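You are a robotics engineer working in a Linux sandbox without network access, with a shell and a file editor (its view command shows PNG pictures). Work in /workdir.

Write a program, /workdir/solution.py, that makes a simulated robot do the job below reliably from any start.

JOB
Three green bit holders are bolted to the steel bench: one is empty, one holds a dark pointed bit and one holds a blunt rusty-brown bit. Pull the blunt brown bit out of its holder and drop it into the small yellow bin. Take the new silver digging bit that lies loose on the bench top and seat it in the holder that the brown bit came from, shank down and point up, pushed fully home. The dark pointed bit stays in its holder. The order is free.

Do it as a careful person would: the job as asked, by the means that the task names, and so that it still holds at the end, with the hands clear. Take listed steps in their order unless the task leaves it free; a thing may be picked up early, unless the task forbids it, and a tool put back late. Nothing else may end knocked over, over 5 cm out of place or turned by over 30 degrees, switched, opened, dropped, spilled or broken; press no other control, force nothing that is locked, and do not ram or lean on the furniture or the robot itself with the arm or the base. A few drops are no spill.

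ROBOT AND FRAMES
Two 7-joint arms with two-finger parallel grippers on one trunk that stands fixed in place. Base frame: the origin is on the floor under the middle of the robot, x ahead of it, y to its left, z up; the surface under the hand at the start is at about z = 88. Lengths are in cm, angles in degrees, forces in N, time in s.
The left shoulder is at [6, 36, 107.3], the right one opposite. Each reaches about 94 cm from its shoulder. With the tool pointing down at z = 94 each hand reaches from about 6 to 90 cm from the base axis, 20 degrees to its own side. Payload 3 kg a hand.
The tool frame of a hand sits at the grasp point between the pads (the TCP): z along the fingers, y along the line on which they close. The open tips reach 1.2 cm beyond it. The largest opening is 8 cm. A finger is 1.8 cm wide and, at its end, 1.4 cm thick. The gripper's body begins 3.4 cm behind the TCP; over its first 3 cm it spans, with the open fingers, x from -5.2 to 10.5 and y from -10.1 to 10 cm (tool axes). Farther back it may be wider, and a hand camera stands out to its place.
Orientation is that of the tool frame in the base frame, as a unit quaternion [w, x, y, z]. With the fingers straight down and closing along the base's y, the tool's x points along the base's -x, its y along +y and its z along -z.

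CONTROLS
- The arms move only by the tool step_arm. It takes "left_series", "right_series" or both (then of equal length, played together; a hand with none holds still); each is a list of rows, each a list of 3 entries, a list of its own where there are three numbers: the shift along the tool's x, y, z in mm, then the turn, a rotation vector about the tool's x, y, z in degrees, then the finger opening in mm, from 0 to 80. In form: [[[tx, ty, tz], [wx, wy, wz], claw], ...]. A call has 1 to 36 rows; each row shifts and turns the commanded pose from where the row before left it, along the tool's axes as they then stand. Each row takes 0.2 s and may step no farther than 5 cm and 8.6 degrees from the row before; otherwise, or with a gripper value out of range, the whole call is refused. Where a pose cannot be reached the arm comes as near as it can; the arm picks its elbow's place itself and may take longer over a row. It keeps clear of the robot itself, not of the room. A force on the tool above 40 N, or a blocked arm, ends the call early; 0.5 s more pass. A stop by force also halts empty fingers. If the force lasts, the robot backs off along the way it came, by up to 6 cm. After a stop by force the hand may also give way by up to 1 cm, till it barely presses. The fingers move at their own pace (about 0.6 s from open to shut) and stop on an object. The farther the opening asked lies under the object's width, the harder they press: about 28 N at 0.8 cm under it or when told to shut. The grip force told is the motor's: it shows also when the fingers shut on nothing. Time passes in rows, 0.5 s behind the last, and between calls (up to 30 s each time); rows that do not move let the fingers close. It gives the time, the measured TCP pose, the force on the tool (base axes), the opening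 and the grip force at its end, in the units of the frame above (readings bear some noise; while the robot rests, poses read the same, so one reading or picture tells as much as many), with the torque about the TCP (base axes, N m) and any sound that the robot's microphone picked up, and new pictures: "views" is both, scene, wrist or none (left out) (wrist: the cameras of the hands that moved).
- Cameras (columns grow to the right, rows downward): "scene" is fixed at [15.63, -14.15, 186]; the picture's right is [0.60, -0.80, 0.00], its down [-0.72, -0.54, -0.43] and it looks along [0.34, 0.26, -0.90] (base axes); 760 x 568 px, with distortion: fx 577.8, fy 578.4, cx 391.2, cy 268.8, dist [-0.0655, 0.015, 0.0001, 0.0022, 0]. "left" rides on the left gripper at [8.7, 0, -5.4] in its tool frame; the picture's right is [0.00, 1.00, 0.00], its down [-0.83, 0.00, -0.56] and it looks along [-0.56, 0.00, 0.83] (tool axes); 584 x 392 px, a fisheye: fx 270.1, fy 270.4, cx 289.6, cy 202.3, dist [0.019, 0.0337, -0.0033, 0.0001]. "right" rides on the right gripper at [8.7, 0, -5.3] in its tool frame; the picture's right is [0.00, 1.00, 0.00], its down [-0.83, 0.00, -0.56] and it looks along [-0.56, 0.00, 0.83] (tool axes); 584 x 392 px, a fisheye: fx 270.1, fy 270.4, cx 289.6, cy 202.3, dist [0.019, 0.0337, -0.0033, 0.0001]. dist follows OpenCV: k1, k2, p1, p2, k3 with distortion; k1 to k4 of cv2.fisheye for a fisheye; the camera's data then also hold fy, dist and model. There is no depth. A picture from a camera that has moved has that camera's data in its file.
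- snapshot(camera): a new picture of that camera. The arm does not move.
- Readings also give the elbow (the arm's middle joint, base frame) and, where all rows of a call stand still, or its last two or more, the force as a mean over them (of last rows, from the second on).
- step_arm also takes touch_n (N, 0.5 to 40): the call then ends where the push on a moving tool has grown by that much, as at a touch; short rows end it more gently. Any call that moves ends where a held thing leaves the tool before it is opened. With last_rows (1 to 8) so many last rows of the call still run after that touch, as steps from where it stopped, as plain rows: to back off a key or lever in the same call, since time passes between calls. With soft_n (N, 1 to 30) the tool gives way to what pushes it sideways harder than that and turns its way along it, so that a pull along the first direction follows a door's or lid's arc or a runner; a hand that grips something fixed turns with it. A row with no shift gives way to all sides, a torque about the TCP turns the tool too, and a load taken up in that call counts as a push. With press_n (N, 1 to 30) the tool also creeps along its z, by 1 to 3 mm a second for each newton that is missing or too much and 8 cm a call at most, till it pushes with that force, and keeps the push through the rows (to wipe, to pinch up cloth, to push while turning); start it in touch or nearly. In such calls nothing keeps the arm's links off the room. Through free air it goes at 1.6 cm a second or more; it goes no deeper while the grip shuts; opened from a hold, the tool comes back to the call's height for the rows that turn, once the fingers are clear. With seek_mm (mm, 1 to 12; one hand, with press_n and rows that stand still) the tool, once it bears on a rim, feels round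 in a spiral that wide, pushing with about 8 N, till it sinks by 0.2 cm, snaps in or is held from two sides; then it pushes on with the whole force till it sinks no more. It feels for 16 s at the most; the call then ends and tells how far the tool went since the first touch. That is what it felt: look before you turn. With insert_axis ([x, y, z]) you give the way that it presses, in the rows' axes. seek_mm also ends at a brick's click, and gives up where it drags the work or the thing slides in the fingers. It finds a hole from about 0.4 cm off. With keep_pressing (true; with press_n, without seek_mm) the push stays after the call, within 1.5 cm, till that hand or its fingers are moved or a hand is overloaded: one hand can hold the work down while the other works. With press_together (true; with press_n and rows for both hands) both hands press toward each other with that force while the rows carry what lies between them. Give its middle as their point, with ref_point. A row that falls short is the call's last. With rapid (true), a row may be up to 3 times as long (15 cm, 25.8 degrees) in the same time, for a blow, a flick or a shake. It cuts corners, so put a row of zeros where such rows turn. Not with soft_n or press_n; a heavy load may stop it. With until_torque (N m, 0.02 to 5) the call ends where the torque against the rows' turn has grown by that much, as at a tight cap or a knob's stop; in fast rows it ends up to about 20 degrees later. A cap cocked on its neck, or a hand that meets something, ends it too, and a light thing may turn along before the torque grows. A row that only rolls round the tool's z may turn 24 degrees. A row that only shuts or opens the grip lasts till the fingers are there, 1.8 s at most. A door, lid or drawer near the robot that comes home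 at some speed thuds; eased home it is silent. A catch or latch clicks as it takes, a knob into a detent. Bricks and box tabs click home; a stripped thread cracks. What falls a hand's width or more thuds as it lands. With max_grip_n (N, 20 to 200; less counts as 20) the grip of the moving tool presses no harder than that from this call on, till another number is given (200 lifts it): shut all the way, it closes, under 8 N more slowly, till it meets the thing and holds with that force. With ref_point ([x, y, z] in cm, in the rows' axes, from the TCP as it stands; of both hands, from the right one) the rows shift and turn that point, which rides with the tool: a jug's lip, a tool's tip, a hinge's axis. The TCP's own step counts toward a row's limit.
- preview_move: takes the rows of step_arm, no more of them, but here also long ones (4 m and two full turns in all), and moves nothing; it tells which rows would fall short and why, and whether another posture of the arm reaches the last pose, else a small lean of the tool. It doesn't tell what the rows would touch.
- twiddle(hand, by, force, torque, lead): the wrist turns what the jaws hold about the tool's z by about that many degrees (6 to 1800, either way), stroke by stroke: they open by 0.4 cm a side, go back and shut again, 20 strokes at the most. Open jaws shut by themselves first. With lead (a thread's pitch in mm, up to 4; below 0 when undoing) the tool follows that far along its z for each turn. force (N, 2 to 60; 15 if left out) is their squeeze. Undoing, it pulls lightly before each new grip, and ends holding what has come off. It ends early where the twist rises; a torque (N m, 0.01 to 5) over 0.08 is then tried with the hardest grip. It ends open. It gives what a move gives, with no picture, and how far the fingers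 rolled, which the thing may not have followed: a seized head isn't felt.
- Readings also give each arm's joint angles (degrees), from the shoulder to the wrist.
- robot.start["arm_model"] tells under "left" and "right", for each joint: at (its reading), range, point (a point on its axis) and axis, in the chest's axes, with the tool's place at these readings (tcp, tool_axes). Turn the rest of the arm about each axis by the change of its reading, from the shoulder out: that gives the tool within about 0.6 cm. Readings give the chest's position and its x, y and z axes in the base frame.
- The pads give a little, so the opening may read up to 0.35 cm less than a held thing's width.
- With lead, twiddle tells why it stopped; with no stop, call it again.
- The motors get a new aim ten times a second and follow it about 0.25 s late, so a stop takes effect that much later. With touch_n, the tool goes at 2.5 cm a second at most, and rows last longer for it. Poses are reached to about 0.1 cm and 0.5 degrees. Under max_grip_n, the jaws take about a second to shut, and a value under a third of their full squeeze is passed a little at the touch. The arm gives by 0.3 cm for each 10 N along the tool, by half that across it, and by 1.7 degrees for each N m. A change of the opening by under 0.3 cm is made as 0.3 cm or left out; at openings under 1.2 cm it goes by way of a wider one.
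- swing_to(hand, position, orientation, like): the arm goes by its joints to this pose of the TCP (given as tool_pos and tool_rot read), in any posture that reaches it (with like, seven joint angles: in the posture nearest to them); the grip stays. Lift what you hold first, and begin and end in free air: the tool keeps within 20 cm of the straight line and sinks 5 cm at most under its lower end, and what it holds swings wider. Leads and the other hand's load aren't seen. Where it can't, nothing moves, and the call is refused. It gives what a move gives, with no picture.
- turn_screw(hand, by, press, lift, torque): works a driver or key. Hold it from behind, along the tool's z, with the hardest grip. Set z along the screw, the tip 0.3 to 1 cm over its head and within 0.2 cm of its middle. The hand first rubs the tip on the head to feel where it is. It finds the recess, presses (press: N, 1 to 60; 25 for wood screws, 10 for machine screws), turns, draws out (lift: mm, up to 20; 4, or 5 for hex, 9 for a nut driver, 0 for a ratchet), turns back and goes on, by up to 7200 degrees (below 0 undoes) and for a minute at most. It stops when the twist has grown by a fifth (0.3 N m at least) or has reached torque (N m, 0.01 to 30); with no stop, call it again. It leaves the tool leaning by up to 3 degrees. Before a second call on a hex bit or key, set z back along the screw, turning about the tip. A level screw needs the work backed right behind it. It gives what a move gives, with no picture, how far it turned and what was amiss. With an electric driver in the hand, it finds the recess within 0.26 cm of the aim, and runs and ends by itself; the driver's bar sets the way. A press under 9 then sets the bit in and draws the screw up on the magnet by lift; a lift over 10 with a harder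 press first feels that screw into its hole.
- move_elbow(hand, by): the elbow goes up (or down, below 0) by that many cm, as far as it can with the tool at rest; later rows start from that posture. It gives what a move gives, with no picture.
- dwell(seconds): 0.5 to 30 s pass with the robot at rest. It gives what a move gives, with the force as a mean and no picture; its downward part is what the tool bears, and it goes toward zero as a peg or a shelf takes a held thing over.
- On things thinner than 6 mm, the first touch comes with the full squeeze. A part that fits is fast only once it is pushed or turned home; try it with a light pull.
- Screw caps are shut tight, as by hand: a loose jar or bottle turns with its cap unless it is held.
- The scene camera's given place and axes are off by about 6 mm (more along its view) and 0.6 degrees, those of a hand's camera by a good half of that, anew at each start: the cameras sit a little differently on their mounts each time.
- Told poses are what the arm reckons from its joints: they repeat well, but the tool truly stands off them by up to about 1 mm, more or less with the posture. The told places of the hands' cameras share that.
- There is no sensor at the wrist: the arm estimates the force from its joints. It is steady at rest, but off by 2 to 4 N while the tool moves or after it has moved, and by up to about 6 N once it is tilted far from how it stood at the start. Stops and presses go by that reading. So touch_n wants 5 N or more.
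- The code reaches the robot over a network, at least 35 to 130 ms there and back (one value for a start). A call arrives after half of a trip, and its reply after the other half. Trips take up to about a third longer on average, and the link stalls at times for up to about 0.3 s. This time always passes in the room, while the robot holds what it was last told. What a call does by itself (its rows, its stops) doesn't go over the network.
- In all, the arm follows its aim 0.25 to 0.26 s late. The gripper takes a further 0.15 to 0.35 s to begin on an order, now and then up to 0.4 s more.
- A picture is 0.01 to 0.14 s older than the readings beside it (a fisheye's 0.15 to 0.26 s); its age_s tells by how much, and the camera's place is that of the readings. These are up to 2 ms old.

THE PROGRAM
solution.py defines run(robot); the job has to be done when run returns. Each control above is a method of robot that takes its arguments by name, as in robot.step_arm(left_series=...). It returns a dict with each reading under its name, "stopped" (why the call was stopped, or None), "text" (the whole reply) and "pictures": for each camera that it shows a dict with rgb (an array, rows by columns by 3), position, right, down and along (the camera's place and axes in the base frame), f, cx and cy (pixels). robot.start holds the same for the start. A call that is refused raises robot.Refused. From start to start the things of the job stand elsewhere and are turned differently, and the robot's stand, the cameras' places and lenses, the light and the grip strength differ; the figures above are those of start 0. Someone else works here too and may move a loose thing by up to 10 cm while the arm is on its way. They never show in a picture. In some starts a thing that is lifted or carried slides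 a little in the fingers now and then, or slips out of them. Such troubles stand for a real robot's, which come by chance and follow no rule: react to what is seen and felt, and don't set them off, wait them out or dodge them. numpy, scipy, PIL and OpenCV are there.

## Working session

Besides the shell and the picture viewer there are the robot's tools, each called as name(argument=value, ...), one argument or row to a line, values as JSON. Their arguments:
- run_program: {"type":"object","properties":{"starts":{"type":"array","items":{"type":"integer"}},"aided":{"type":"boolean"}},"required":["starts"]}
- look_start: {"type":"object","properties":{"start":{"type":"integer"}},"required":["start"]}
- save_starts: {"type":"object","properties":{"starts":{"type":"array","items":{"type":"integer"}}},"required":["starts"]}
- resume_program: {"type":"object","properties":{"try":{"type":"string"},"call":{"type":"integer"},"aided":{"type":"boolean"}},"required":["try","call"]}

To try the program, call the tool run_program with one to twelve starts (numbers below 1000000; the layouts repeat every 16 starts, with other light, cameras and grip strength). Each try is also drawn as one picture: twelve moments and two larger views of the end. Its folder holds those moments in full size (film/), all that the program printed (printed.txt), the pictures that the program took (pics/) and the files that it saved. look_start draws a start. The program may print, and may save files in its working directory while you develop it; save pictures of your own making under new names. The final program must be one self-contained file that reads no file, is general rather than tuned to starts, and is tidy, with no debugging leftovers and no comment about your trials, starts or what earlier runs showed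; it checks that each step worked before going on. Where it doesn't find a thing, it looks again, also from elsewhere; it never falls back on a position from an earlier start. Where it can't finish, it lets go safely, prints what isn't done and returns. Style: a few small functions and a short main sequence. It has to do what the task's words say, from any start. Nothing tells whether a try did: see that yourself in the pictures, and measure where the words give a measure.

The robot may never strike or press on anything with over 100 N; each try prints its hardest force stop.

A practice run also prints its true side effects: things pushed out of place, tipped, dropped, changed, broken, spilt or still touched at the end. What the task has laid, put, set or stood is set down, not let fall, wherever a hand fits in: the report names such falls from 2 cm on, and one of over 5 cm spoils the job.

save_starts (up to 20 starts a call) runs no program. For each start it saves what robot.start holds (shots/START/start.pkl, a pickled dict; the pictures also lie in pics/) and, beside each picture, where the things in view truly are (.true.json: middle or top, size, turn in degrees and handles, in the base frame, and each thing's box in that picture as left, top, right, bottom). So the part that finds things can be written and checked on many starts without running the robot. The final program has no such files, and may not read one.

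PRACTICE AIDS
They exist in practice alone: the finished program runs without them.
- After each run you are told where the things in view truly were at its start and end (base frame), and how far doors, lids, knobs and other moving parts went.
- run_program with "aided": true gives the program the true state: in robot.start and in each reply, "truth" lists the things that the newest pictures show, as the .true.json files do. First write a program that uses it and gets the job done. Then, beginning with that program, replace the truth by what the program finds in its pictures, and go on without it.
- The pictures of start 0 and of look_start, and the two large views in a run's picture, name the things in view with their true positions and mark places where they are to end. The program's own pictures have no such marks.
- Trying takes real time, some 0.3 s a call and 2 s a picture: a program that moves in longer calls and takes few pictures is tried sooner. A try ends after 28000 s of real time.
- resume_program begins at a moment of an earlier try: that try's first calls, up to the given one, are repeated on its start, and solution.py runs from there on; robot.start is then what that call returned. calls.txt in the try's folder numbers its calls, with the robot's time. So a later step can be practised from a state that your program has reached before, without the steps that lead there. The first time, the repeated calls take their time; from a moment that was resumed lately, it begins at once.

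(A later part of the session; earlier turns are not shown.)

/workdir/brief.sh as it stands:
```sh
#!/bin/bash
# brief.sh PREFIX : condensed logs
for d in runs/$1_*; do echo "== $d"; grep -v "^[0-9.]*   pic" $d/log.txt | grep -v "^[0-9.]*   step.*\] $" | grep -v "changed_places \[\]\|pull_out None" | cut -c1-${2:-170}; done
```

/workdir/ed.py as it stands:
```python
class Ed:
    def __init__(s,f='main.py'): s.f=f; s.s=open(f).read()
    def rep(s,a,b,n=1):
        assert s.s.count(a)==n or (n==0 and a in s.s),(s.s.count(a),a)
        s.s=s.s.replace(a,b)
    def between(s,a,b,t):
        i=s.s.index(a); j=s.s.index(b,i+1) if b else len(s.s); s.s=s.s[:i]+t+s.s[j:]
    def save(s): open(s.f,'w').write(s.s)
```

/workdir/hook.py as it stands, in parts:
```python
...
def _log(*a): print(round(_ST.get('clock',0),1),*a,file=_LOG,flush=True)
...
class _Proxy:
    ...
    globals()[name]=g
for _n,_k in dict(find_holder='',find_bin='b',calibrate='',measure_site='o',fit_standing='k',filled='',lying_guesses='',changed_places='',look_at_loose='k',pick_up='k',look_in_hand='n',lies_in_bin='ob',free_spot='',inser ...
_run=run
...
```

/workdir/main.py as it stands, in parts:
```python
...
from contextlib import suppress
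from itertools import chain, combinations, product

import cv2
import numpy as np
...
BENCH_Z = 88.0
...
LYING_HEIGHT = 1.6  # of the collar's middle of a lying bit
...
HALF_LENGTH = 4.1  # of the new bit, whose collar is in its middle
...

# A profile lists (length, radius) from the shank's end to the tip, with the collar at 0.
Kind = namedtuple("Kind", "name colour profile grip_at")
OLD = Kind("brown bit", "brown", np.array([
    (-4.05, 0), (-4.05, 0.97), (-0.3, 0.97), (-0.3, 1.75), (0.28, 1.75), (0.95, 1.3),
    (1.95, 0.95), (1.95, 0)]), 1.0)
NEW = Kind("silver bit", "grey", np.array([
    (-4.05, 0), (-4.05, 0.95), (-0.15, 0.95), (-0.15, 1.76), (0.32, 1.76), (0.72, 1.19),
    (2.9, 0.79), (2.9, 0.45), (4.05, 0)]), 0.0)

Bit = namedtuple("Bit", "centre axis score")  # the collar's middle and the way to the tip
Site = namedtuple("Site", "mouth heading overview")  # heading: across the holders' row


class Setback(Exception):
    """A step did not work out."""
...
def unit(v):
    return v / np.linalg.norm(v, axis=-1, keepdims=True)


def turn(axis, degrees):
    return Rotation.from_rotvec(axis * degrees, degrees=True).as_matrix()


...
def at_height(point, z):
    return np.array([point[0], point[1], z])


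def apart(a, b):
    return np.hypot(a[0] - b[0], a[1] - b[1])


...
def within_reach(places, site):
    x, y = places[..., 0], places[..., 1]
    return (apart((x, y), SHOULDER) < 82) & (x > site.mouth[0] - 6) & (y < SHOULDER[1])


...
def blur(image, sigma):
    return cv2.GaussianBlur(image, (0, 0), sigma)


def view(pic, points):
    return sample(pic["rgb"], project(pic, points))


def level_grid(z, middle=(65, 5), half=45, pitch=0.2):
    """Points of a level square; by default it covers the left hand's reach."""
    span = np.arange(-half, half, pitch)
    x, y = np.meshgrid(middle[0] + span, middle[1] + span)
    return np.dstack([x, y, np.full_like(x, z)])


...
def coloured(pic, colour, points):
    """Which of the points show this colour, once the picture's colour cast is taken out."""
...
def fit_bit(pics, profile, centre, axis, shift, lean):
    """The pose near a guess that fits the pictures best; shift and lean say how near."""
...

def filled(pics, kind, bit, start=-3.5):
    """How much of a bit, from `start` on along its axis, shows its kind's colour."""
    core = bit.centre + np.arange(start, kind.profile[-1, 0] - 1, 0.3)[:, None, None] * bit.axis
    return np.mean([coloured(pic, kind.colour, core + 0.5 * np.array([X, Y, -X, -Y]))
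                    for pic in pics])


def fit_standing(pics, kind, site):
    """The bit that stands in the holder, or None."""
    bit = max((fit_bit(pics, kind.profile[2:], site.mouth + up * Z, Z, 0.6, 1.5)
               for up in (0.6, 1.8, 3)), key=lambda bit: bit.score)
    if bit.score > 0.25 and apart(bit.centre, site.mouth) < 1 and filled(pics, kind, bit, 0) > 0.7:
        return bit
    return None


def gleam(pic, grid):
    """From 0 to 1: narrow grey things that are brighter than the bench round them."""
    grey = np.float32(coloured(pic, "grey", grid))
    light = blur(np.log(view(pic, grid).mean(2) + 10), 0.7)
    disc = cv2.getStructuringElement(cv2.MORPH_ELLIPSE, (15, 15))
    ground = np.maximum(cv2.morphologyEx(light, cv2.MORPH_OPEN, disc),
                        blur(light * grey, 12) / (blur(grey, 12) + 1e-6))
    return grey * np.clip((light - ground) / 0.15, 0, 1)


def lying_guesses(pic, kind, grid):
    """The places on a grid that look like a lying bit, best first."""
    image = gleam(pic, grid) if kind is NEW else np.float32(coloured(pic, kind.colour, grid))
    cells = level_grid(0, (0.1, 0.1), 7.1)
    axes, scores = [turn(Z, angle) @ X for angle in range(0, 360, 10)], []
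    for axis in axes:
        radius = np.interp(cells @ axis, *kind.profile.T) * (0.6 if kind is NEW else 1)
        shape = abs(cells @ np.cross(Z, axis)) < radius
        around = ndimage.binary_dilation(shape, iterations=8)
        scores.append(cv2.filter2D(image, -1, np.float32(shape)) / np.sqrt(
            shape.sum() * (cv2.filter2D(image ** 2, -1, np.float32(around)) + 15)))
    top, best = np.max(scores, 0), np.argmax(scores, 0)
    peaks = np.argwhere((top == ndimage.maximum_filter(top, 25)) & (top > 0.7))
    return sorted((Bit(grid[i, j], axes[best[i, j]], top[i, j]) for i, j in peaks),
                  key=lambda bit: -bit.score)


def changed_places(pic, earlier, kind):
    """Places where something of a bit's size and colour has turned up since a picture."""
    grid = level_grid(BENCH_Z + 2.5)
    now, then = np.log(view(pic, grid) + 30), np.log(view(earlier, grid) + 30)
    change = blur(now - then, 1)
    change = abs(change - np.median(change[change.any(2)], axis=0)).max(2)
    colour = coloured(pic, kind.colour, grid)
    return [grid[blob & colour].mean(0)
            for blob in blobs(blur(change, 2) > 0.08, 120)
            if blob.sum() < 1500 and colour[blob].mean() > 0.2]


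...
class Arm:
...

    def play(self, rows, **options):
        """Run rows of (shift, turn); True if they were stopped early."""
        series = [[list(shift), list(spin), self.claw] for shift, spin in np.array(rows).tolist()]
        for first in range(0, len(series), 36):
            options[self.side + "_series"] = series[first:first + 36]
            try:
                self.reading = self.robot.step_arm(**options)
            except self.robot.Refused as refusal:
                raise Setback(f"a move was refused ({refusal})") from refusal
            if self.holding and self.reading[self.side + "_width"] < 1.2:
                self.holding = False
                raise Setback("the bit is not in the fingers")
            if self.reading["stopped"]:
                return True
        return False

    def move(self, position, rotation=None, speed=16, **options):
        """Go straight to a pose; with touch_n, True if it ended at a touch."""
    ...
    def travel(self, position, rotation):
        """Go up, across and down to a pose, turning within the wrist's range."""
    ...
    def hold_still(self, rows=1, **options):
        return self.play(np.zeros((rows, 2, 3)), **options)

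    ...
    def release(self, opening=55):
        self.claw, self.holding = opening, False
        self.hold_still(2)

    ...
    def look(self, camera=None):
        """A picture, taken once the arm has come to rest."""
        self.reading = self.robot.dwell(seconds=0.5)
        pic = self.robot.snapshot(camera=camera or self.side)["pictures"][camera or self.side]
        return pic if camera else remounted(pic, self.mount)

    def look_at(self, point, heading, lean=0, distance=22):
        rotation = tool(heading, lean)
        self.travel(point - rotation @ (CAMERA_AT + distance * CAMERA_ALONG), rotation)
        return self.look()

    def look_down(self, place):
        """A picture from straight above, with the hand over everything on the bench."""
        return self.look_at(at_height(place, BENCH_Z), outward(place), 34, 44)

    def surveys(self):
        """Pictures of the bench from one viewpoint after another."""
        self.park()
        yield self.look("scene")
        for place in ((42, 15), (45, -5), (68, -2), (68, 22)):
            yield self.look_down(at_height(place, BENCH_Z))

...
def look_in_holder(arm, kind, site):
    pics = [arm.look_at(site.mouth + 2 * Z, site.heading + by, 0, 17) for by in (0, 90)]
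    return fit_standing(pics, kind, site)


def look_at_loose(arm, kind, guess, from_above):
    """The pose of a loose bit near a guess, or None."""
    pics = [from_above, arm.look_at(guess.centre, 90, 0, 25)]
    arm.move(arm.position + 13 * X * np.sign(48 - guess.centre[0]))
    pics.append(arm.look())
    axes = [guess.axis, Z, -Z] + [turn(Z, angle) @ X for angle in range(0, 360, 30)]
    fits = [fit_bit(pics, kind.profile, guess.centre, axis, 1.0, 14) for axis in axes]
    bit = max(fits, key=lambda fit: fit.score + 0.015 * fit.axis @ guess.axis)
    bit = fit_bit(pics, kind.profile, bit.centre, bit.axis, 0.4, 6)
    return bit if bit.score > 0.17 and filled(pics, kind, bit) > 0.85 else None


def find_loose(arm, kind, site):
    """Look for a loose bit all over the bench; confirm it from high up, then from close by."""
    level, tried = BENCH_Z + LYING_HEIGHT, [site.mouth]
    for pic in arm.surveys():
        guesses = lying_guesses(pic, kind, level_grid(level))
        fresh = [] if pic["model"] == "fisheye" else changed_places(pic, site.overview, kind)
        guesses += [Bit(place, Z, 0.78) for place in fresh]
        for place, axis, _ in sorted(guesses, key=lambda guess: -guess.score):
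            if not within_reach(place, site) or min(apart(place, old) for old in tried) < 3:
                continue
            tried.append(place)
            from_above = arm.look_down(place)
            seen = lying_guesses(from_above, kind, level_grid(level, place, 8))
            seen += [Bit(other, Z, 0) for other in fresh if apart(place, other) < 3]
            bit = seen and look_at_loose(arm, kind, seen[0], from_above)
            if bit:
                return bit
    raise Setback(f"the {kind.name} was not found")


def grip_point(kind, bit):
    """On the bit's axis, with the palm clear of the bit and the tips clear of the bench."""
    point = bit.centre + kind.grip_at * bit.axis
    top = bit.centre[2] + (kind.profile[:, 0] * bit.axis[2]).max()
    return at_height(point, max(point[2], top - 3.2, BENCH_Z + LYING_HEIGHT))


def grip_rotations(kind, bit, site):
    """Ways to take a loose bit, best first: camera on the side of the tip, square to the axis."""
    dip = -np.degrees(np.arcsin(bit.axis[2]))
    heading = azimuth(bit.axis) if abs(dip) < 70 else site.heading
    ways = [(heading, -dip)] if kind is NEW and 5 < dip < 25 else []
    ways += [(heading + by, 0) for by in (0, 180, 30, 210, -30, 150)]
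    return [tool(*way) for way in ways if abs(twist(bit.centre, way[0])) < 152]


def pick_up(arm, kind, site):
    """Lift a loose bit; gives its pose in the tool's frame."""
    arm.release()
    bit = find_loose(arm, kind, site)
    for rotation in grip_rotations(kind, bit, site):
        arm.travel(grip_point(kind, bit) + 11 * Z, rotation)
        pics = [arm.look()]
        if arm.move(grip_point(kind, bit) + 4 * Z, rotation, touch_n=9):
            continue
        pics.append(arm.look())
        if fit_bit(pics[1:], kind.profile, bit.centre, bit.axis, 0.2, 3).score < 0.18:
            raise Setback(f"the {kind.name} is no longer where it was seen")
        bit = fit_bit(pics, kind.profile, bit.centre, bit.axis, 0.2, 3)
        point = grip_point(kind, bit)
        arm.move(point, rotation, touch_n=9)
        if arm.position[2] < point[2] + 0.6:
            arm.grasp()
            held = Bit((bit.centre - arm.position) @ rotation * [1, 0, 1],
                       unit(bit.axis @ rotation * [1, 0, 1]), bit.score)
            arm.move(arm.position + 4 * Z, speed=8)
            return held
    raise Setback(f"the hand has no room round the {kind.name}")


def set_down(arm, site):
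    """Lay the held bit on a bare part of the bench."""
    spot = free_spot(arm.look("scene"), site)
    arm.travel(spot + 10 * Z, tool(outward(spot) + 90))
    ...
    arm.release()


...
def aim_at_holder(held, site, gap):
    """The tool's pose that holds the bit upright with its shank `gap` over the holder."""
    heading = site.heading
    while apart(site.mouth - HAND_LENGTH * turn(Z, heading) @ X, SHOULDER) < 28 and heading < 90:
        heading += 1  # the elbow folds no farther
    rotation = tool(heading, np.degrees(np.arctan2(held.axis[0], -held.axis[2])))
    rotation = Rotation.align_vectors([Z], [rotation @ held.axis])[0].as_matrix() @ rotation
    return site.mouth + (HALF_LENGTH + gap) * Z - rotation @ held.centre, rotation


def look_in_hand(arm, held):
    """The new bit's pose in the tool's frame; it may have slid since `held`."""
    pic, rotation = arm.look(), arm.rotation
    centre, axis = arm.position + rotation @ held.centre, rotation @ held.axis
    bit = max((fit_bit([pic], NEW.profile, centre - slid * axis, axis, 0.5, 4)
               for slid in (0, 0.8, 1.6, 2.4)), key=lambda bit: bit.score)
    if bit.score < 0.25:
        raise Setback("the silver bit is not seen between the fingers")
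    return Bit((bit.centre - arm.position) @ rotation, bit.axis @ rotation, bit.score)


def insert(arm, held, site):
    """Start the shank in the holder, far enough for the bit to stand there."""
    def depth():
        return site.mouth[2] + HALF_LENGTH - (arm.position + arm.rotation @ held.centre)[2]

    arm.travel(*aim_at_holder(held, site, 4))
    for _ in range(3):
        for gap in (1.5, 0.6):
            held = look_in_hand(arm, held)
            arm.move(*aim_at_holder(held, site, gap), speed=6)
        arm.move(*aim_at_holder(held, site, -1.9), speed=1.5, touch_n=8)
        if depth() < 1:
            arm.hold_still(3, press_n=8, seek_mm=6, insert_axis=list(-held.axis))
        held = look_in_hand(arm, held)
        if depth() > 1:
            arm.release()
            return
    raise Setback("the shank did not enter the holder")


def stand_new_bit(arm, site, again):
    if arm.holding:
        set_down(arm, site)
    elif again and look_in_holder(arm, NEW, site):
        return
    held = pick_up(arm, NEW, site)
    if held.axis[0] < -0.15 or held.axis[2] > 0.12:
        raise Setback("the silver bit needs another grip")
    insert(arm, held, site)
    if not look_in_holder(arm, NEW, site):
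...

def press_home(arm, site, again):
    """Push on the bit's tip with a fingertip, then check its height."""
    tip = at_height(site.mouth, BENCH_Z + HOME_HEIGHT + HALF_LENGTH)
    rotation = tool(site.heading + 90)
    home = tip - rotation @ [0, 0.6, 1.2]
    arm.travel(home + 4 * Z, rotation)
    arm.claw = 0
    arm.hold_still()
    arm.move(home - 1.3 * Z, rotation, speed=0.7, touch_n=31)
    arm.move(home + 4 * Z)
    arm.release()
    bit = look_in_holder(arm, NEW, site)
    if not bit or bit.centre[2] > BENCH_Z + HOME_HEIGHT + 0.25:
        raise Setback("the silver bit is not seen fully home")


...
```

```bash
cd /workdir && cp main.py main_v2.py && cat > e1.py <<'E'
from ed import Ed
e=Ed()
e.between('def filled(','def fit_standing(','')
e.between('def fit_standing(','def lying_guesses(','''def fit_standing(pics, kind, site):
    """The bit that stands in the holder, or None."""
    bit = max((fit_bit(pics, kind.profile[2:], site.mouth + up * Z, Z, 0.6, 1.5)
               for up in (0.6, 1.8, 3)), key=SCORE)
    core = bit.centre + np.arange(0, kind.profile[-1, 0] - 1, 0.3)[:, None, None] * bit.axis
    share = np.mean([coloured(pic, kind.colour, core + 0.5 * np.array([X, Y, -X, -Y]))
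                     for pic in pics])
    return bit if bit.score > 0.25 and apart(bit.centre, site.mouth) < 1 and share > 0.7 else None


def bit_map(pic, kind, grid):
    """From 0 to 1: where a bit's colour shows; silver is narrow and brighter than the bench."""
    colour = np.float32(coloured(pic, kind.colour, grid))
    if kind is OLD:
        return colour
    light = blur(np.log(view(pic, grid).mean(2) + 10), 0.7)
    disc = cv2.getStructuringElement(cv2.MORPH_ELLIPSE, (15, 15))
    ground = np.maximum(cv2.morphologyEx(light, cv2.MORPH_OPEN, disc),
                        blur(light * colour, 12) / (blur(colour, 12) + 1e-6))
    return colour * np.clip((light - ground) / 0.15, 0, 1)


def likeness(pic, kind, bit):
    """From 0 to 1: how well a bit's pose explains the patch of its colour in a picture."""
    grid = level_grid(bit.centre[2], bit.centre, 9)
    lengths = np.arange(-3.6, kind.profile[-1, 0] - 0.4, 0.3)
    core = bit.centre + lengths[:, None] * bit.axis - pic["position"]
    miss = np.linalg.norm(np.cross(unit(grid - pic["position"])[:, :, None], core), axis=-1)
    shape = (miss < np.interp(lengths, *kind.profile.T) * kind.shows).any(2)
    image, around = bit_map(pic, kind, grid), ndimage.binary_dilation(shape, iterations=8)
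    return image[shape].sum() / np.sqrt(shape.sum() * (np.sum(image[around] ** 2) + 15))


def heights(kind, bit):
    """Of a bit's lowest and highest point, over the bench top."""
    along, across = (kind.profile * [bit.axis[2], np.hypot(*bit.axis[:2])]).T
    return bit.centre[2] - BENCH_Z + np.array([min(along - across), max(along + across)])


''')
e.rep('''    image = gleam(pic, grid) if kind is NEW else np.float32(coloured(pic, kind.colour, grid))
    cells = level_grid(0, (0.1, 0.1), 7.1)
''','''    image, cells = bit_map(pic, kind, grid), level_grid(0, (0.1, 0.1), 7.1)
''')
e.rep('''        radius = np.interp(cells @ axis, *kind.profile.T) * (0.6 if kind is NEW else 1)
''','''        radius = np.interp(cells @ axis, *kind.profile.T) * kind.shows
''')
e.rep('''    return sorted((Bit(grid[i, j], axes[best[i, j]], top[i, j]) for i, j in peaks),
                  key=lambda bit: -bit.score)
''','''    return [Bit(grid[i, j], axes[best[i, j]], top[i, j]) for i, j in peaks]
''')
e.rep('look like a lying bit, best first.','look like a lying bit.')
e.rep('''# A profile lists (length, radius) from the shank's end to the tip, with the collar at 0.
Kind = namedtuple("Kind", "name colour profile grip_at")''','''# A profile lists (length, radius) from the shank's end to the tip, with the collar at 0;
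# `shows` is the share of the bit's width that stands out from the bench.
Kind = namedtuple("Kind", "name colour profile grip_at shows")''')
e.rep('(1.95, 0)]), 1.0)','(1.95, 0)]), grip_at=1.0, shows=1.0)')
e.rep('(4.05, 0)]), 0.0)','(4.05, 0)]), grip_at=0.0, shows=0.6)')
e.rep('''across the holders' row
''','''across the holders' row
SCORE = attrgetter("score")
''')
e.rep('''combinations, product
''','''combinations, product
from operator import attrgetter
''')
e.between('def look_at_loose(','def grip_rotations(','''def look_at_loose(arm, kind, guess, from_above):
    """The pose of a loose bit near a guess, or None."""
    def rated(fit):
        buried = max(0, -0.5 - heights(kind, fit)[0])
        return fit.score * np.mean([likeness(pic, kind, fit) for pic in pics + [from_above]]) * (
            1 + 0.05 * fit.axis @ guess.axis - 0.3 * buried)

    pics = [arm.look_at(guess.centre, 90, 0, 25)]
    arm.move(arm.position + 13 * X * np.sign(48 - guess.centre[0]))
    pics.append(arm.look())
    axes = [guess.axis, Z, -Z] + [turn(Z, angle) @ X for angle in range(0, 360, 30)]
    bit = max((fit_bit(pics, kind.profile, guess.centre, axis, [1, 1, 0.5], 14) for axis in axes),
              key=rated)
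    return bit if rated(bit) > 0.11 and likeness(pics[0], kind, bit) > 0.5 else None


def find_loose(arm, kind, site):
    """Look for a loose bit all over the bench; confirm it from high up, then from close by."""
    level, tried = BENCH_Z + LYING_HEIGHT, [site.mouth]
    for pic in arm.surveys():
        fresh = [] if pic["model"] == "fisheye" else newcomers(pic, site.overview, kind)
        guesses = lying_guesses(pic, kind, level_grid(level)) + fresh
        for place, _, _ in sorted(guesses, key=SCORE, reverse=True):
            if not within_reach(place, site) or min(apart(place, old) for old in tried) < 3:
                continue
            tried.append(place)
            from_above = arm.look_down(place)
            seen = (lying_guesses(from_above, kind, level_grid(level, place, 8))
                    or [guess for guess in fresh if apart(place, guess.centre) < 3])
            bit = seen and look_at_loose(arm, kind, max(seen, key=SCORE), from_above)
            if bit:
                return bit
    raise Setback(f"the {kind.name} was not found")


def grip_point(kind, bit):
    """On the bit's axis, with the palm clear of the bit and the tips clear of the bench."""
    point = bit.centre + kind.grip_at * bit.axis
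    return at_height(point, max(point[2], BENCH_Z + max(heights(kind, bit)[1] - 3.2, LYING_HEIGHT)))


''')
e.rep('def changed_places(','def newcomers(')
e.rep('''    return [grid[blob & colour].mean(0)
''','''    return [Bit(grid[blob & colour].mean(0), Z, 0.78)
''')
e.rep('''        if fit_bit(pics[1:], kind.profile, bit.centre, bit.axis, 0.2, 3).score < 0.18:
            raise Setback(f"the {kind.name} is no longer where it was seen")
        bit = fit_bit(pics, kind.profile, bit.centre, bit.axis, 0.2, 3)
''','''        bit = max((fit_bit(pics, kind.profile, bit.centre, unit(bit.axis + tip * Z), 0.25, 5)
                   for tip in (0, -0.3, 0.3)), key=SCORE)
        if bit.score < 0.2 or likeness(pics[1], kind, bit) < 0.4:
            raise Setback(f"the {kind.name} is no longer where it was seen")
''')
e.rep('''            held = Bit((bit.centre - arm.position) @ rotation * [1, 0, 1],
                       unit(bit.axis @ rotation * [1, 0, 1]), bit.score)
''','''            held = arm.in_tool_frame(bit)
''')
e.rep('''    def play(self''','''    def in_tool_frame(self, bit):
        return Bit((bit.centre - self.position) @ self.rotation, bit.axis @ self.rotation, bit.score)

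    def play(self''')
e.rep('''    heading = site.heading
    while''','''    if held.axis[0] < -0.15 or abs(held.axis[1]) > 0.2 or held.axis[2] > 0.12:
        raise Setback("the silver bit needs another grip")
    heading = site.heading
    while''')
e.between('def look_in_hand(','def press_home(','''def look_in_hand(arm, held):
    """The new bit's pose in the tool's frame; it may have slid or turned since `held`."""
    pic, rotation, fits = arm.look(), arm.rotation, []
    pinch = held.centre - held.axis * (held.centre @ held.axis)
    for along, *tips in product((1, -0.1, -1.2, -2.3), (-0.35, 0, 0.35), (-0.35, 0, 0.35)):
        axis = rotation @ unit(held.axis + tips[0] * Y + tips[1] * np.cross(Y, held.axis))
        centre = arm.position + rotation @ (pinch * [1, 0, 1]) + along * axis
        fits.append(fit_bit([pic], NEW.profile, centre, axis, 0.4, 8))
    bit = max(fits, key=SCORE)
    if bit.score < 0.3:
        raise Setback("the silver bit is not seen between the fingers")
    return arm.in_tool_frame(bit)


def feels_caught(arm):
    """Whether the held bit meets a wall when the hand goes a little to the side."""
    start = arm.position
    caught = arm.move(start + 0.8 * arm.rotation[:, 1], speed=0.6, touch_n=6)
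    arm.move(start, speed=2)
    return caught


def insert(arm, held, site):
    """Start the shank in the holder, far enough for the bit to stand there."""
    def depth():
        return site.mouth[2] + HALF_LENGTH - (arm.position + arm.rotation @ held.centre)[2]

    arm.travel(*aim_at_holder(held, site, 4))
    for _ in range(3):
        for gap in (1.5, 0.6):
            held = look_in_hand(arm, held)
            arm.move(*aim_at_holder(held, site, gap), speed=6)
        arm.move(*aim_at_holder(held, site, -1.9), speed=1.5, touch_n=8)
        if depth() < 1:
            arm.hold_still(3, press_n=8, seek_mm=6, insert_axis=list(-held.axis))
        held = look_in_hand(arm, held)
        if depth() > 1 and feels_caught(arm):
            arm.release()
            return
    raise Setback("the shank did not enter the holder")


def stand_new_bit(arm, site, again):
    if arm.holding:
        set_down(arm, site)
    elif again and look_in_holder(arm, NEW, site):
        return
    insert(arm, pick_up(arm, NEW, site), site)
    if not look_in_holder(arm, NEW, site):
        raise Setback("the silver bit is not seen in the holder")


''')
e.save()
h=Ed('hook.py'); h.rep("filled='',","feels_caught='',"); h.rep("changed_places=''","newcomers=''"); h.save()
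E
python e1.py && sed -i 's/changed_places/newcomers/' brief.sh && python -m pyflakes main.py; cat main.py hook.py > solution.py; python -c "import main"
```

```text
python3.13: No module named pyflakes
```

run_program(
  starts=[108,4],
  aided=true,
)

```text
start 108: the program ran to its end; ended at 175 s after 106 calls; force stops 0; side effects: none; picture: runs/011_start108/film.png
truly, at the start (base frame, cm): first bit holder middle [38.0, 7.0, 90.4], turned 90.0 degrees; blunt digging bit middle [38.0, 7.0, 92.4], turned 90.0 degrees; swarf bin middle [80.2, 5.8, 91.7], turned -68.0 degrees; new digging bit middle [59.0, -13.9, 89.6], turned -180.0 degrees; rivet press crank middle [50.0, -26.9, 110.3], turned to 0.0 degrees (shut 0.0, open 1130.0); rivet press ram middle [50.0, -32.0, 98.0], slid to 0.0 (shut 0.0, open 2.6); third tooth nut middle [57.0, 22.0, 94.0], turned to 45.0 degrees (shut -1080.0, open 60.0); new spark plug middle [63.0, 40.0, 90.8], turned 90.0 degrees; first tooth nut middle [57.0, -2.0, 94.0], turned to 45.0 degrees (shut -1080.0, open 60.0); headed boom pin middle [39.0, -10.0, 95.7], slid to 0.0 (shut 0.0, open 1.2); used oil filter middle [60.0, 62.5, 98.9], turned 90.0 degrees; new oil filter middle [76.0, 47.0, 92.4], turned 90.0 degrees; joining pin middle [76.0, -20.0, 90.9], slid to 0.0 (shut 0.0, open 1.0); arbor press lever middle [49.4, -58.2, 134.4], turned to -0.0 degrees (shut 0.0, open 110.0); second tooth nut middle [57.0, 10.0, 94.0], turned to 45.0 degrees (shut -1080.0, open 60.0); joining link middle [76.0, -20.0, 89.8], turned 90.0 degrees
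truly, at the end (base frame, cm): first bit holder middle [38.0, 7.0, 90.4], turned 90.0 degrees; blunt digging bit middle [77.5, 4.2, 89.9], turned -91.0 degrees; swarf bin middle [80.0, 5.9, 91.7], turned -68.0 degrees; new digging bit middle [38.0, 7.0, 93.3], turned 90.0 degrees; arbor press lever middle [49.4, -58.2, 134.4], turned to -0.0 degrees (shut 0.0, open 110.0); rivet press crank middle [50.0, -26.9, 110.3], turned to 0.0 degrees (shut 0.0, open 1130.0); rivet press ram middle [50.0, -32.0, 98.0], slid to 0.0 (shut 0.0, open 2.6); arbor press ram middle [57.0, -64.0, 114.2], slid to -0.0 (shut 0.0, open 7.0)
truly, parts that move: rivet press crank turns from 0 (shut) to 1130 (open) degrees: 0 at the start, 0 to 0 on the way, 0 at the end; rivet press ram slides from 0 (shut) to 26 (open) mm: 0 at the start, 0 to 0 on the way, 0 at the end; third tooth nut turns from -1080 (shut) to 60 (open) degrees: 45 at the start, 45 to 45 on the way, 45 at the end; first tooth nut turns from -1080 (shut) to 60 (open) degrees: 45 at the start, 45 to 45 on the way, 45 at the end; headed boom pin slides from 0 (shut) to 12 (open) mm: 0 at the start, 0 to 0 on the way, 0 at the end; joining pin slides from 0 (shut) to 10 (open) mm: 0 at the start, 0 to 0 on the way, 0 at the end; arbor press lever turns from 0 (shut) to 110 (open) degrees: -0 at the start, -0 to -0 on the way, -0 at the end; second tooth nut turns from -1080 (shut) to 60 (open) degrees: 45 at the start, 45 to 45 on the way, 45 at the end
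Done.

start 4: the program ran to its end; ended at 178 s after 106 calls; force stops 0; side effects: none; picture: runs/011_start4/film.png
truly, at the start (base frame, cm): first bit holder middle [33.0, 7.0, 90.4], turned 90.0 degrees; blunt digging bit middle [33.0, 7.0, 92.4], turned 90.0 degrees; swarf bin middle [68.0, -2.1, 91.7], turned 165.0 degrees; new digging bit middle [54.0, -13.9, 89.6], turned -180.0 degrees; rivet press crank middle [45.0, -26.9, 110.3], turned to 0.0 degrees (shut 0.0, open 1130.0); rivet press ram middle [45.0, -32.0, 98.0], slid to 0.0 (shut 0.0, open 2.6); third tooth nut middle [52.0, 22.0, 94.0], turned to 45.0 degrees (shut -1080.0, open 60.0); first tooth nut middle [52.0, -2.0, 94.0], turned to 45.0 degrees (shut -1080.0, open 60.0); joining pin middle [71.0, -20.0, 90.9], slid to 0.0 (shut 0.0, open 1.0); second tooth nut middle [52.0, 10.0, 94.0], turned to 45.0 degrees (shut -1080.0, open 60.0); joining link middle [71.0, -20.0, 89.8], turned 90.0 degrees; headed boom pin middle [34.0, -10.0, 95.7], slid to 0.0 (shut 0.0, open 1.2); hub bearing middle [69.0, -38.0, 93.3], slid to 0.0 (shut 0.0, open 1.5); idler hub middle [69.0, -38.0, 90.2], turned 90.0 degrees; part-worn digging bit middle [33.0, 15.5, 93.0], turned 90.0 degrees; new spark plug middle [58.0, 40.0, 90.8], turned 90.0 degrees
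truly, at the end (base frame, cm): first bit holder middle [33.0, 7.0, 90.4], turned 90.0 degrees; blunt digging bit middle [67.6, -2.9, 91.6], turned 58.0 degrees; swarf bin middle [68.0, -2.1, 91.7], turned 165.0 degrees; new digging bit middle [33.0, 7.0, 93.3], turned 90.0 degrees; arbor press lever middle [44.4, -58.2, 134.4], turned to -0.0 degrees (shut 0.0, open 110.0); rivet press crank middle [45.0, -26.9, 110.3], turned to 0.0 degrees (shut 0.0, open 1130.0); arbor press ram middle [52.0, -64.0, 114.2], slid to -0.0 (shut 0.0, open 7.0)
truly, parts that move: rivet press crank turns from 0 (shut) to 1130 (open) degrees: 0 at the start, 0 to 0 on the way, 0 at the end; rivet press ram slides from 0 (shut) to 26 (open) mm: 0 at the start, 0 to 0 on the way, 0 at the end; third tooth nut turns from -1080 (shut) to 60 (open) degrees: 45 at the start, 45 to 45 on the way, 45 at the end; first tooth nut turns from -1080 (shut) to 60 (open) degrees: 45 at the start, 45 to 45 on the way, 45 at the end; joining pin slides from 0 (shut) to 10 (open) mm: 0 at the start, 0 to 0 on the way, 0 at the end; second tooth nut turns from -1080 (shut) to 60 (open) degrees: 45 at the start, 45 to 45 on the way, 45 at the end; headed boom pin slides from 0 (shut) to 12 (open) mm: 0 at the start, 0 to 0 on the way, 0 at the end; hub bearing slides from 0 (shut) to 15 (open) mm: 0 at the start, 0 to 0 on the way, 0 at the end
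Done.
```

```bash
cd /workdir && ./brief.sh 011 220; grep -B3 -A3 feels_caught runs/011_start4/log.txt | cut -c1-250
```

```text
== runs/011_start108
7.2 find_holder [38.16  6.54 92.7 ]
30.4 calibrate [[ 0.26  0.13 -0.08 -0.01  0.   -0.  ], -0.05691467794507332]
30.4 find_holder [37.92  6.96 92.7 ]
30.4 fit_standing Bit([37.98  6.98 93.16] [0.01 0.   1.  ] 0.71) ([38.0, 7.0, 92.4], 90.0, 0)
30.4 measure_site Site([37.98  6.98 92.7 ] -0.1) ([38.0, 7.0, 92.4], 90.0, 0)
30.4 find_bin [80.7   5.04 88.  ] ([80.2, 5.8, 91.7], -68.0, 0)
48.4 find_bin [80.89  6.16 88.  ] ([80.2, 5.8, 91.7], -68.0, 0)
57.4 find_bin [80.78  6.29 88.  ] ([80.0, 5.9, 91.7], -68.0, 0)
57.4 lies_in_bin True ([77.5, 4.2, 89.9], -91.0, 81) ([80.0, 5.9, 91.7], -68.0, 0)
68.5 newcomers [Bit([24.48 45.25 90.5 ] [0. 0. 1.] 0.78)]
68.5 lying_guesses [Bit([ 59.6 -15.   89.6] [0. 1. 0.] 0.84), Bit([ 31.8 -12.6  89.6] [ 0.17 -0.98  0.  ] 0.71), Bit([31.2  6.4 89.6] [-0. -1.  0.] 0.74), Bit([109.8  19.8  89.6] [-0. -1.  0.] 0.74), Bit([31.4 22.2 89.6]
77.6 lying_guesses [Bit([ 59.2 -14.2  89.6] [0. 1. 0.] 0.87)]
88.7 look_at_loose Bit([ 58.97 -13.91  89.65] [ 0.  1. -0.] 0.29) ([59.0, -13.9, 89.6], -180.0, 89)
107.8 pick_up Bit([-0.01 -0.02 -0.02] [1.   0.   0.01] 0.41) ([59.0, -13.9, 93.5], -180.0, 89)
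115.1 look_in_hand Bit([0.01 0.03 0.04] [ 1. -0.  0.] 0.48) true in tool [-0.08 -0.04 -0.04] (90.0, 1)
121.0 look_in_hand Bit([0.01 0.   0.04] [ 1.   -0.    0.01] 0.47) true in tool [-0.08 -0.07 -0.01] (90.0, 1)
128.8 look_in_hand Bit([0.01 0.02 0.02] [ 1.   -0.    0.02] 0.44) true in tool [-0.05  0.01  0.01] (90.0, 0)
133.7   step l 7 {'touch_n': 6} [38.02, 6.97, 94.96] F [-0.7, -2.1, -6.2] w 3.53 q [58, 5, 9, 160, -112, 85, -15] stopped in row 4 (left hand): the force on the tool changed by as much as was asked; the commanded pose no
134.5 feels_caught True
135.7 insert None ([38.0, 7.0, 94.9], 90.0, 0)
145.3 fit_standing Bit([37.95  6.98 94.65] [0. 0. 1.] 0.49) ([38.0, 7.0, 94.9], 90.0, 0)
169.8 fit_standing Bit([37.96  6.99 93.12] [-0. -0.  1.] 0.50) ([38.0, 7.0, 93.3], 90.0, 0)
169.8 press_home None ([38.0, 7.0, 93.3], 90.0, 0)
== runs/011_start4
7.3 find_holder [32.85  6.45 92.7 ]
29.4 calibrate [[ 0.17  0.17  0.14 -0.    0.    0.  ], -0.06050466422975376]
29.4 find_holder [32.99  6.96 92.7 ]
29.4 fit_standing Bit([33.02  6.98 93.18] [0.   0.01 1.  ] 0.71) ([33.0, 7.0, 92.4], 90.0, 0)
29.4 measure_site Site([33.02  6.98 92.7 ] -0.1) ([33.0, 7.0, 92.4], 90.0, 0)
29.4 find_bin [67.79 -2.89 88.  ] ([68.0, -2.1, 91.7], 165.0, 0)
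47.0 find_bin [67.36 -2.86 88.  ] ([68.0, -2.1, 91.7], 165.0, 0)
57.2 find_bin [67.39 -2.89 88.  ] ([68.0, -2.1, 91.7], 165.0, 0)
57.2 lies_in_bin True ([67.6, -2.9, 91.6], 58.0, 0) ([68.0, -2.1, 91.7], 165.0, 0)
68.5 lying_guesses [Bit([103.6 -29.4  89.6] [0. 1. 0.] 0.77), Bit([ 54.2 -15.   89.6] [0. 1. 0.] 0.79), Bit([ 26.4 -12.6  89.6] [ 0.17 -0.98  0.  ] 0.72), Bit([26.   8.4 89.6] [0. 1. 0.] 0.77), Bit([26.  20.2 89.6] [-0. 
77.8 lying_guesses [Bit([ 54.2 -14.2  89.6] [0. 1. 0.] 0.82)]
88.8 look_at_loose Bit([ 53.95 -13.82  89.77] [0. 1. 0.] 0.30) ([54.0, -13.9, 89.6], -180.0, 89)
108.6 pick_up Bit([0.   0.02 0.  ] [ 1.   -0.01  0.01] 0.41) ([54.0, -13.9, 93.5], -180.0, 89)
116.0 look_in_hand Bit([0.11 0.01 0.05] [ 1.   -0.01 -0.  ] 0.47) true in tool [-0.06 -0.03  0.12] (90.0, 2)
121.9 look_in_hand Bit([0.1  0.03 0.08] [ 1.   -0.01  0.  ] 0.45) true in tool [ 0.03 -0.01  0.12] (90.0, 1)
129.7 look_in_hand Bit([0.05 0.05 0.06] [ 1.   -0.01  0.03] 0.47) true in tool [-0.    0.02  0.14] (90.0, 1)
134.7   step l 7 {'touch_n': 6} [32.84, 6.98, 94.86] F [-0.8, -6.0, -1.3] w 3.5 q [74, 3, 3, 162, -102, 87, -15] stopped in row 4 (left hand): the force on the tool changed by as much as was asked; the commanded pose now
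135.5 feels_caught True
136.9 insert None ([33.0, 7.0, 94.8], 90.0, 1)
146.8 fit_standing Bit([32.97  6.96 94.67] [ 0.   -0.01  1.  ] 0.53) ([33.0, 7.0, 94.8], 90.0, 1)
171.3 fit_standing Bit([32.99  6.96 93.18] [-0.01 -0.    1.  ] 0.51) ([33.0, 7.0, 93.3], 90.0, 1)
171.3 press_home None ([33.0, 7.0, 93.3], 90.0, 1)
129.7 look_in_hand Bit([0.05 0.05 0.06] [ 1.   -0.01  0.03] 0.47) true in tool [-0.    0.02  0.14] (90.0, 1)
134.7   step l 7 {'touch_n': 6} [32.84, 6.98, 94.86] F [-0.8, -6.0, -1.3] w 3.5 q [74, 3, 3, 162, -102, 87, -15] stopped in row 4 (left hand): the force on the tool changed by as much as was asked; the commanded pose now li
135.5   step l 1 {} [32.84, 6.98, 94.86] F [-0.8, -6.2, -1.6] w 3.5 q [74, 3, 3, 162, -102, 87, -15] 
135.5 feels_caught True
136.9   step l 2 {} [32.84, 6.98, 94.86] F [-0.9, -6.4, -1.6] w 5.5 q [74, 3, 3, 162, -102, 87, -15] 
136.9 insert None ([33.0, 7.0, 94.8], 90.0, 1)
138.3   step l 4 {} [32.82, 7.08, 104.97] F [-2.9, -5.6, -2.3] w 5.5 q [73, -20, 3, 167, -102, 82, -33] 
```

View /workdir/runs/011_start4/film.png

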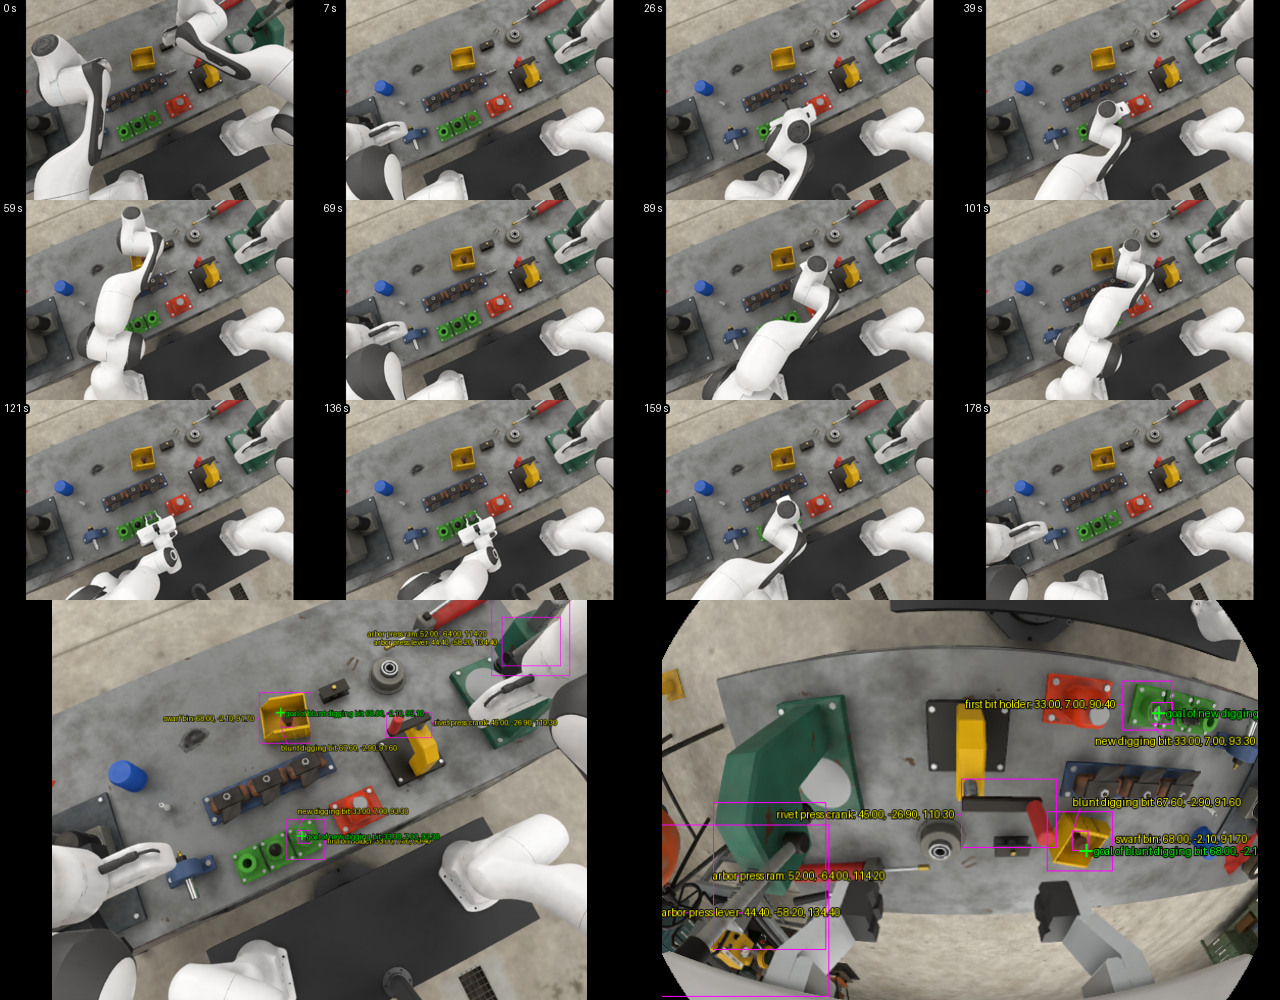

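```bash
cd /workdir && grep " w 3\.[0-9]" runs/011_start4/log.txt | cut -c1-70; cat > inject.py <<'E'

# ---- development: let the bit go at a chosen moment
import os as _os, zlib as _zl
_step=_Proxy.step_arm
def _inj(s,**k):
    if not hasattr(s,'plan'):
        g=np.random.default_rng(_zl.crc32(str(s.start['pictures']['scene']['position']).encode()))
        s.plan=(1,int(g.integers(9,24))) if g.random()<P_OLD else (2,int(g.integers(2,24))); s.n=0; s.grips=0; s.was=False
        _log('PLAN',s.plan)
    rows=k.get('left_series')
    if rows:
        held=rows[0][2]==0 and 2<_ST['left_width']<4
        if held and not s.was: s.grips+=1; s.n=0
        s.was=held
        if held and s.grips==s.plan[0] and s.n+len(rows)>=s.plan[1]:
            _step(s,**dict(k,left_series=rows[:max(1,s.plan[1]-s.n)])); s.plan=(0,0); _log('DROP',_ST['left_tool_pos'])
            _step(s,left_series=[[[0,0,0],[0,0,0],45]]*2)
            return _step(s,left_series=[[[0,0,0],[0,0,0],0]]*2)
        s.n+=len(rows)
    return _step(s,**k)
_Proxy.step_arm=_inj
P_OLD=0.4
E
cat main.py hook.py inject.py > solution.py
```

```text
39.4   step l 2 {} [33.02, 6.97, 94.34] F [-1.1, -1.0, -1.2] w 3.19 q 
41.8   step l 9 {} [33.01, 6.94, 98.79] F [-0.6, 0.7, -3.2] w 3.19 q [
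42.9   step l 2 {} [32.99, 6.94, 105.0] F [1.2, -1.9, -1.9] w 3.19 q [
45.9   step l 12 {} [67.69, -2.82, 106.18] F [1.3, -0.6, -0.6] w 3.19 
52.5   step l 4 {'touch_n': 10} [67.32, -2.8, 94.39] F [0.0, 1.2, -1.4
107.4   step l 2 {} [53.97, -13.86, 89.64] F [1.7, -0.5, 0.4] w 3.5 q 
108.6   step l 3 {} [53.98, -13.84, 93.6] F [-0.4, -0.6, -2.2] w 3.5 q
110.1   step l 4 {} [53.99, -13.86, 105.06] F [-0.8, 0.5, -1.2] w 3.5 
113.9   step l 16 {} [32.99, 6.99, 104.89] F [-0.4, -5.4, -3.1] w 3.5 
114.9   step l 2 {} [32.96, 6.98, 100.74] F [-0.9, -4.6, -4.6] w 3.5 q
120.8   step l 3 {} [32.98, 6.98, 98.19] F [-1.5, -6.8, -4.6] w 3.5 q 
126.2   step l 1 {} [32.99, 7.02, 97.34] F [-2.2, -7.2, -3.4] w 3.5 q 
128.6   step l 9 {'touch_n': 8} [32.86, 7.02, 94.93] F [-2.0, -5.3, 1.
134.7   step l 7 {'touch_n': 6} [32.84, 6.98, 94.86] F [-0.8, -6.0, -1
135.5   step l 1 {} [32.84, 6.98, 94.86] F [-0.8, -6.2, -1.6] w 3.5 q 
```

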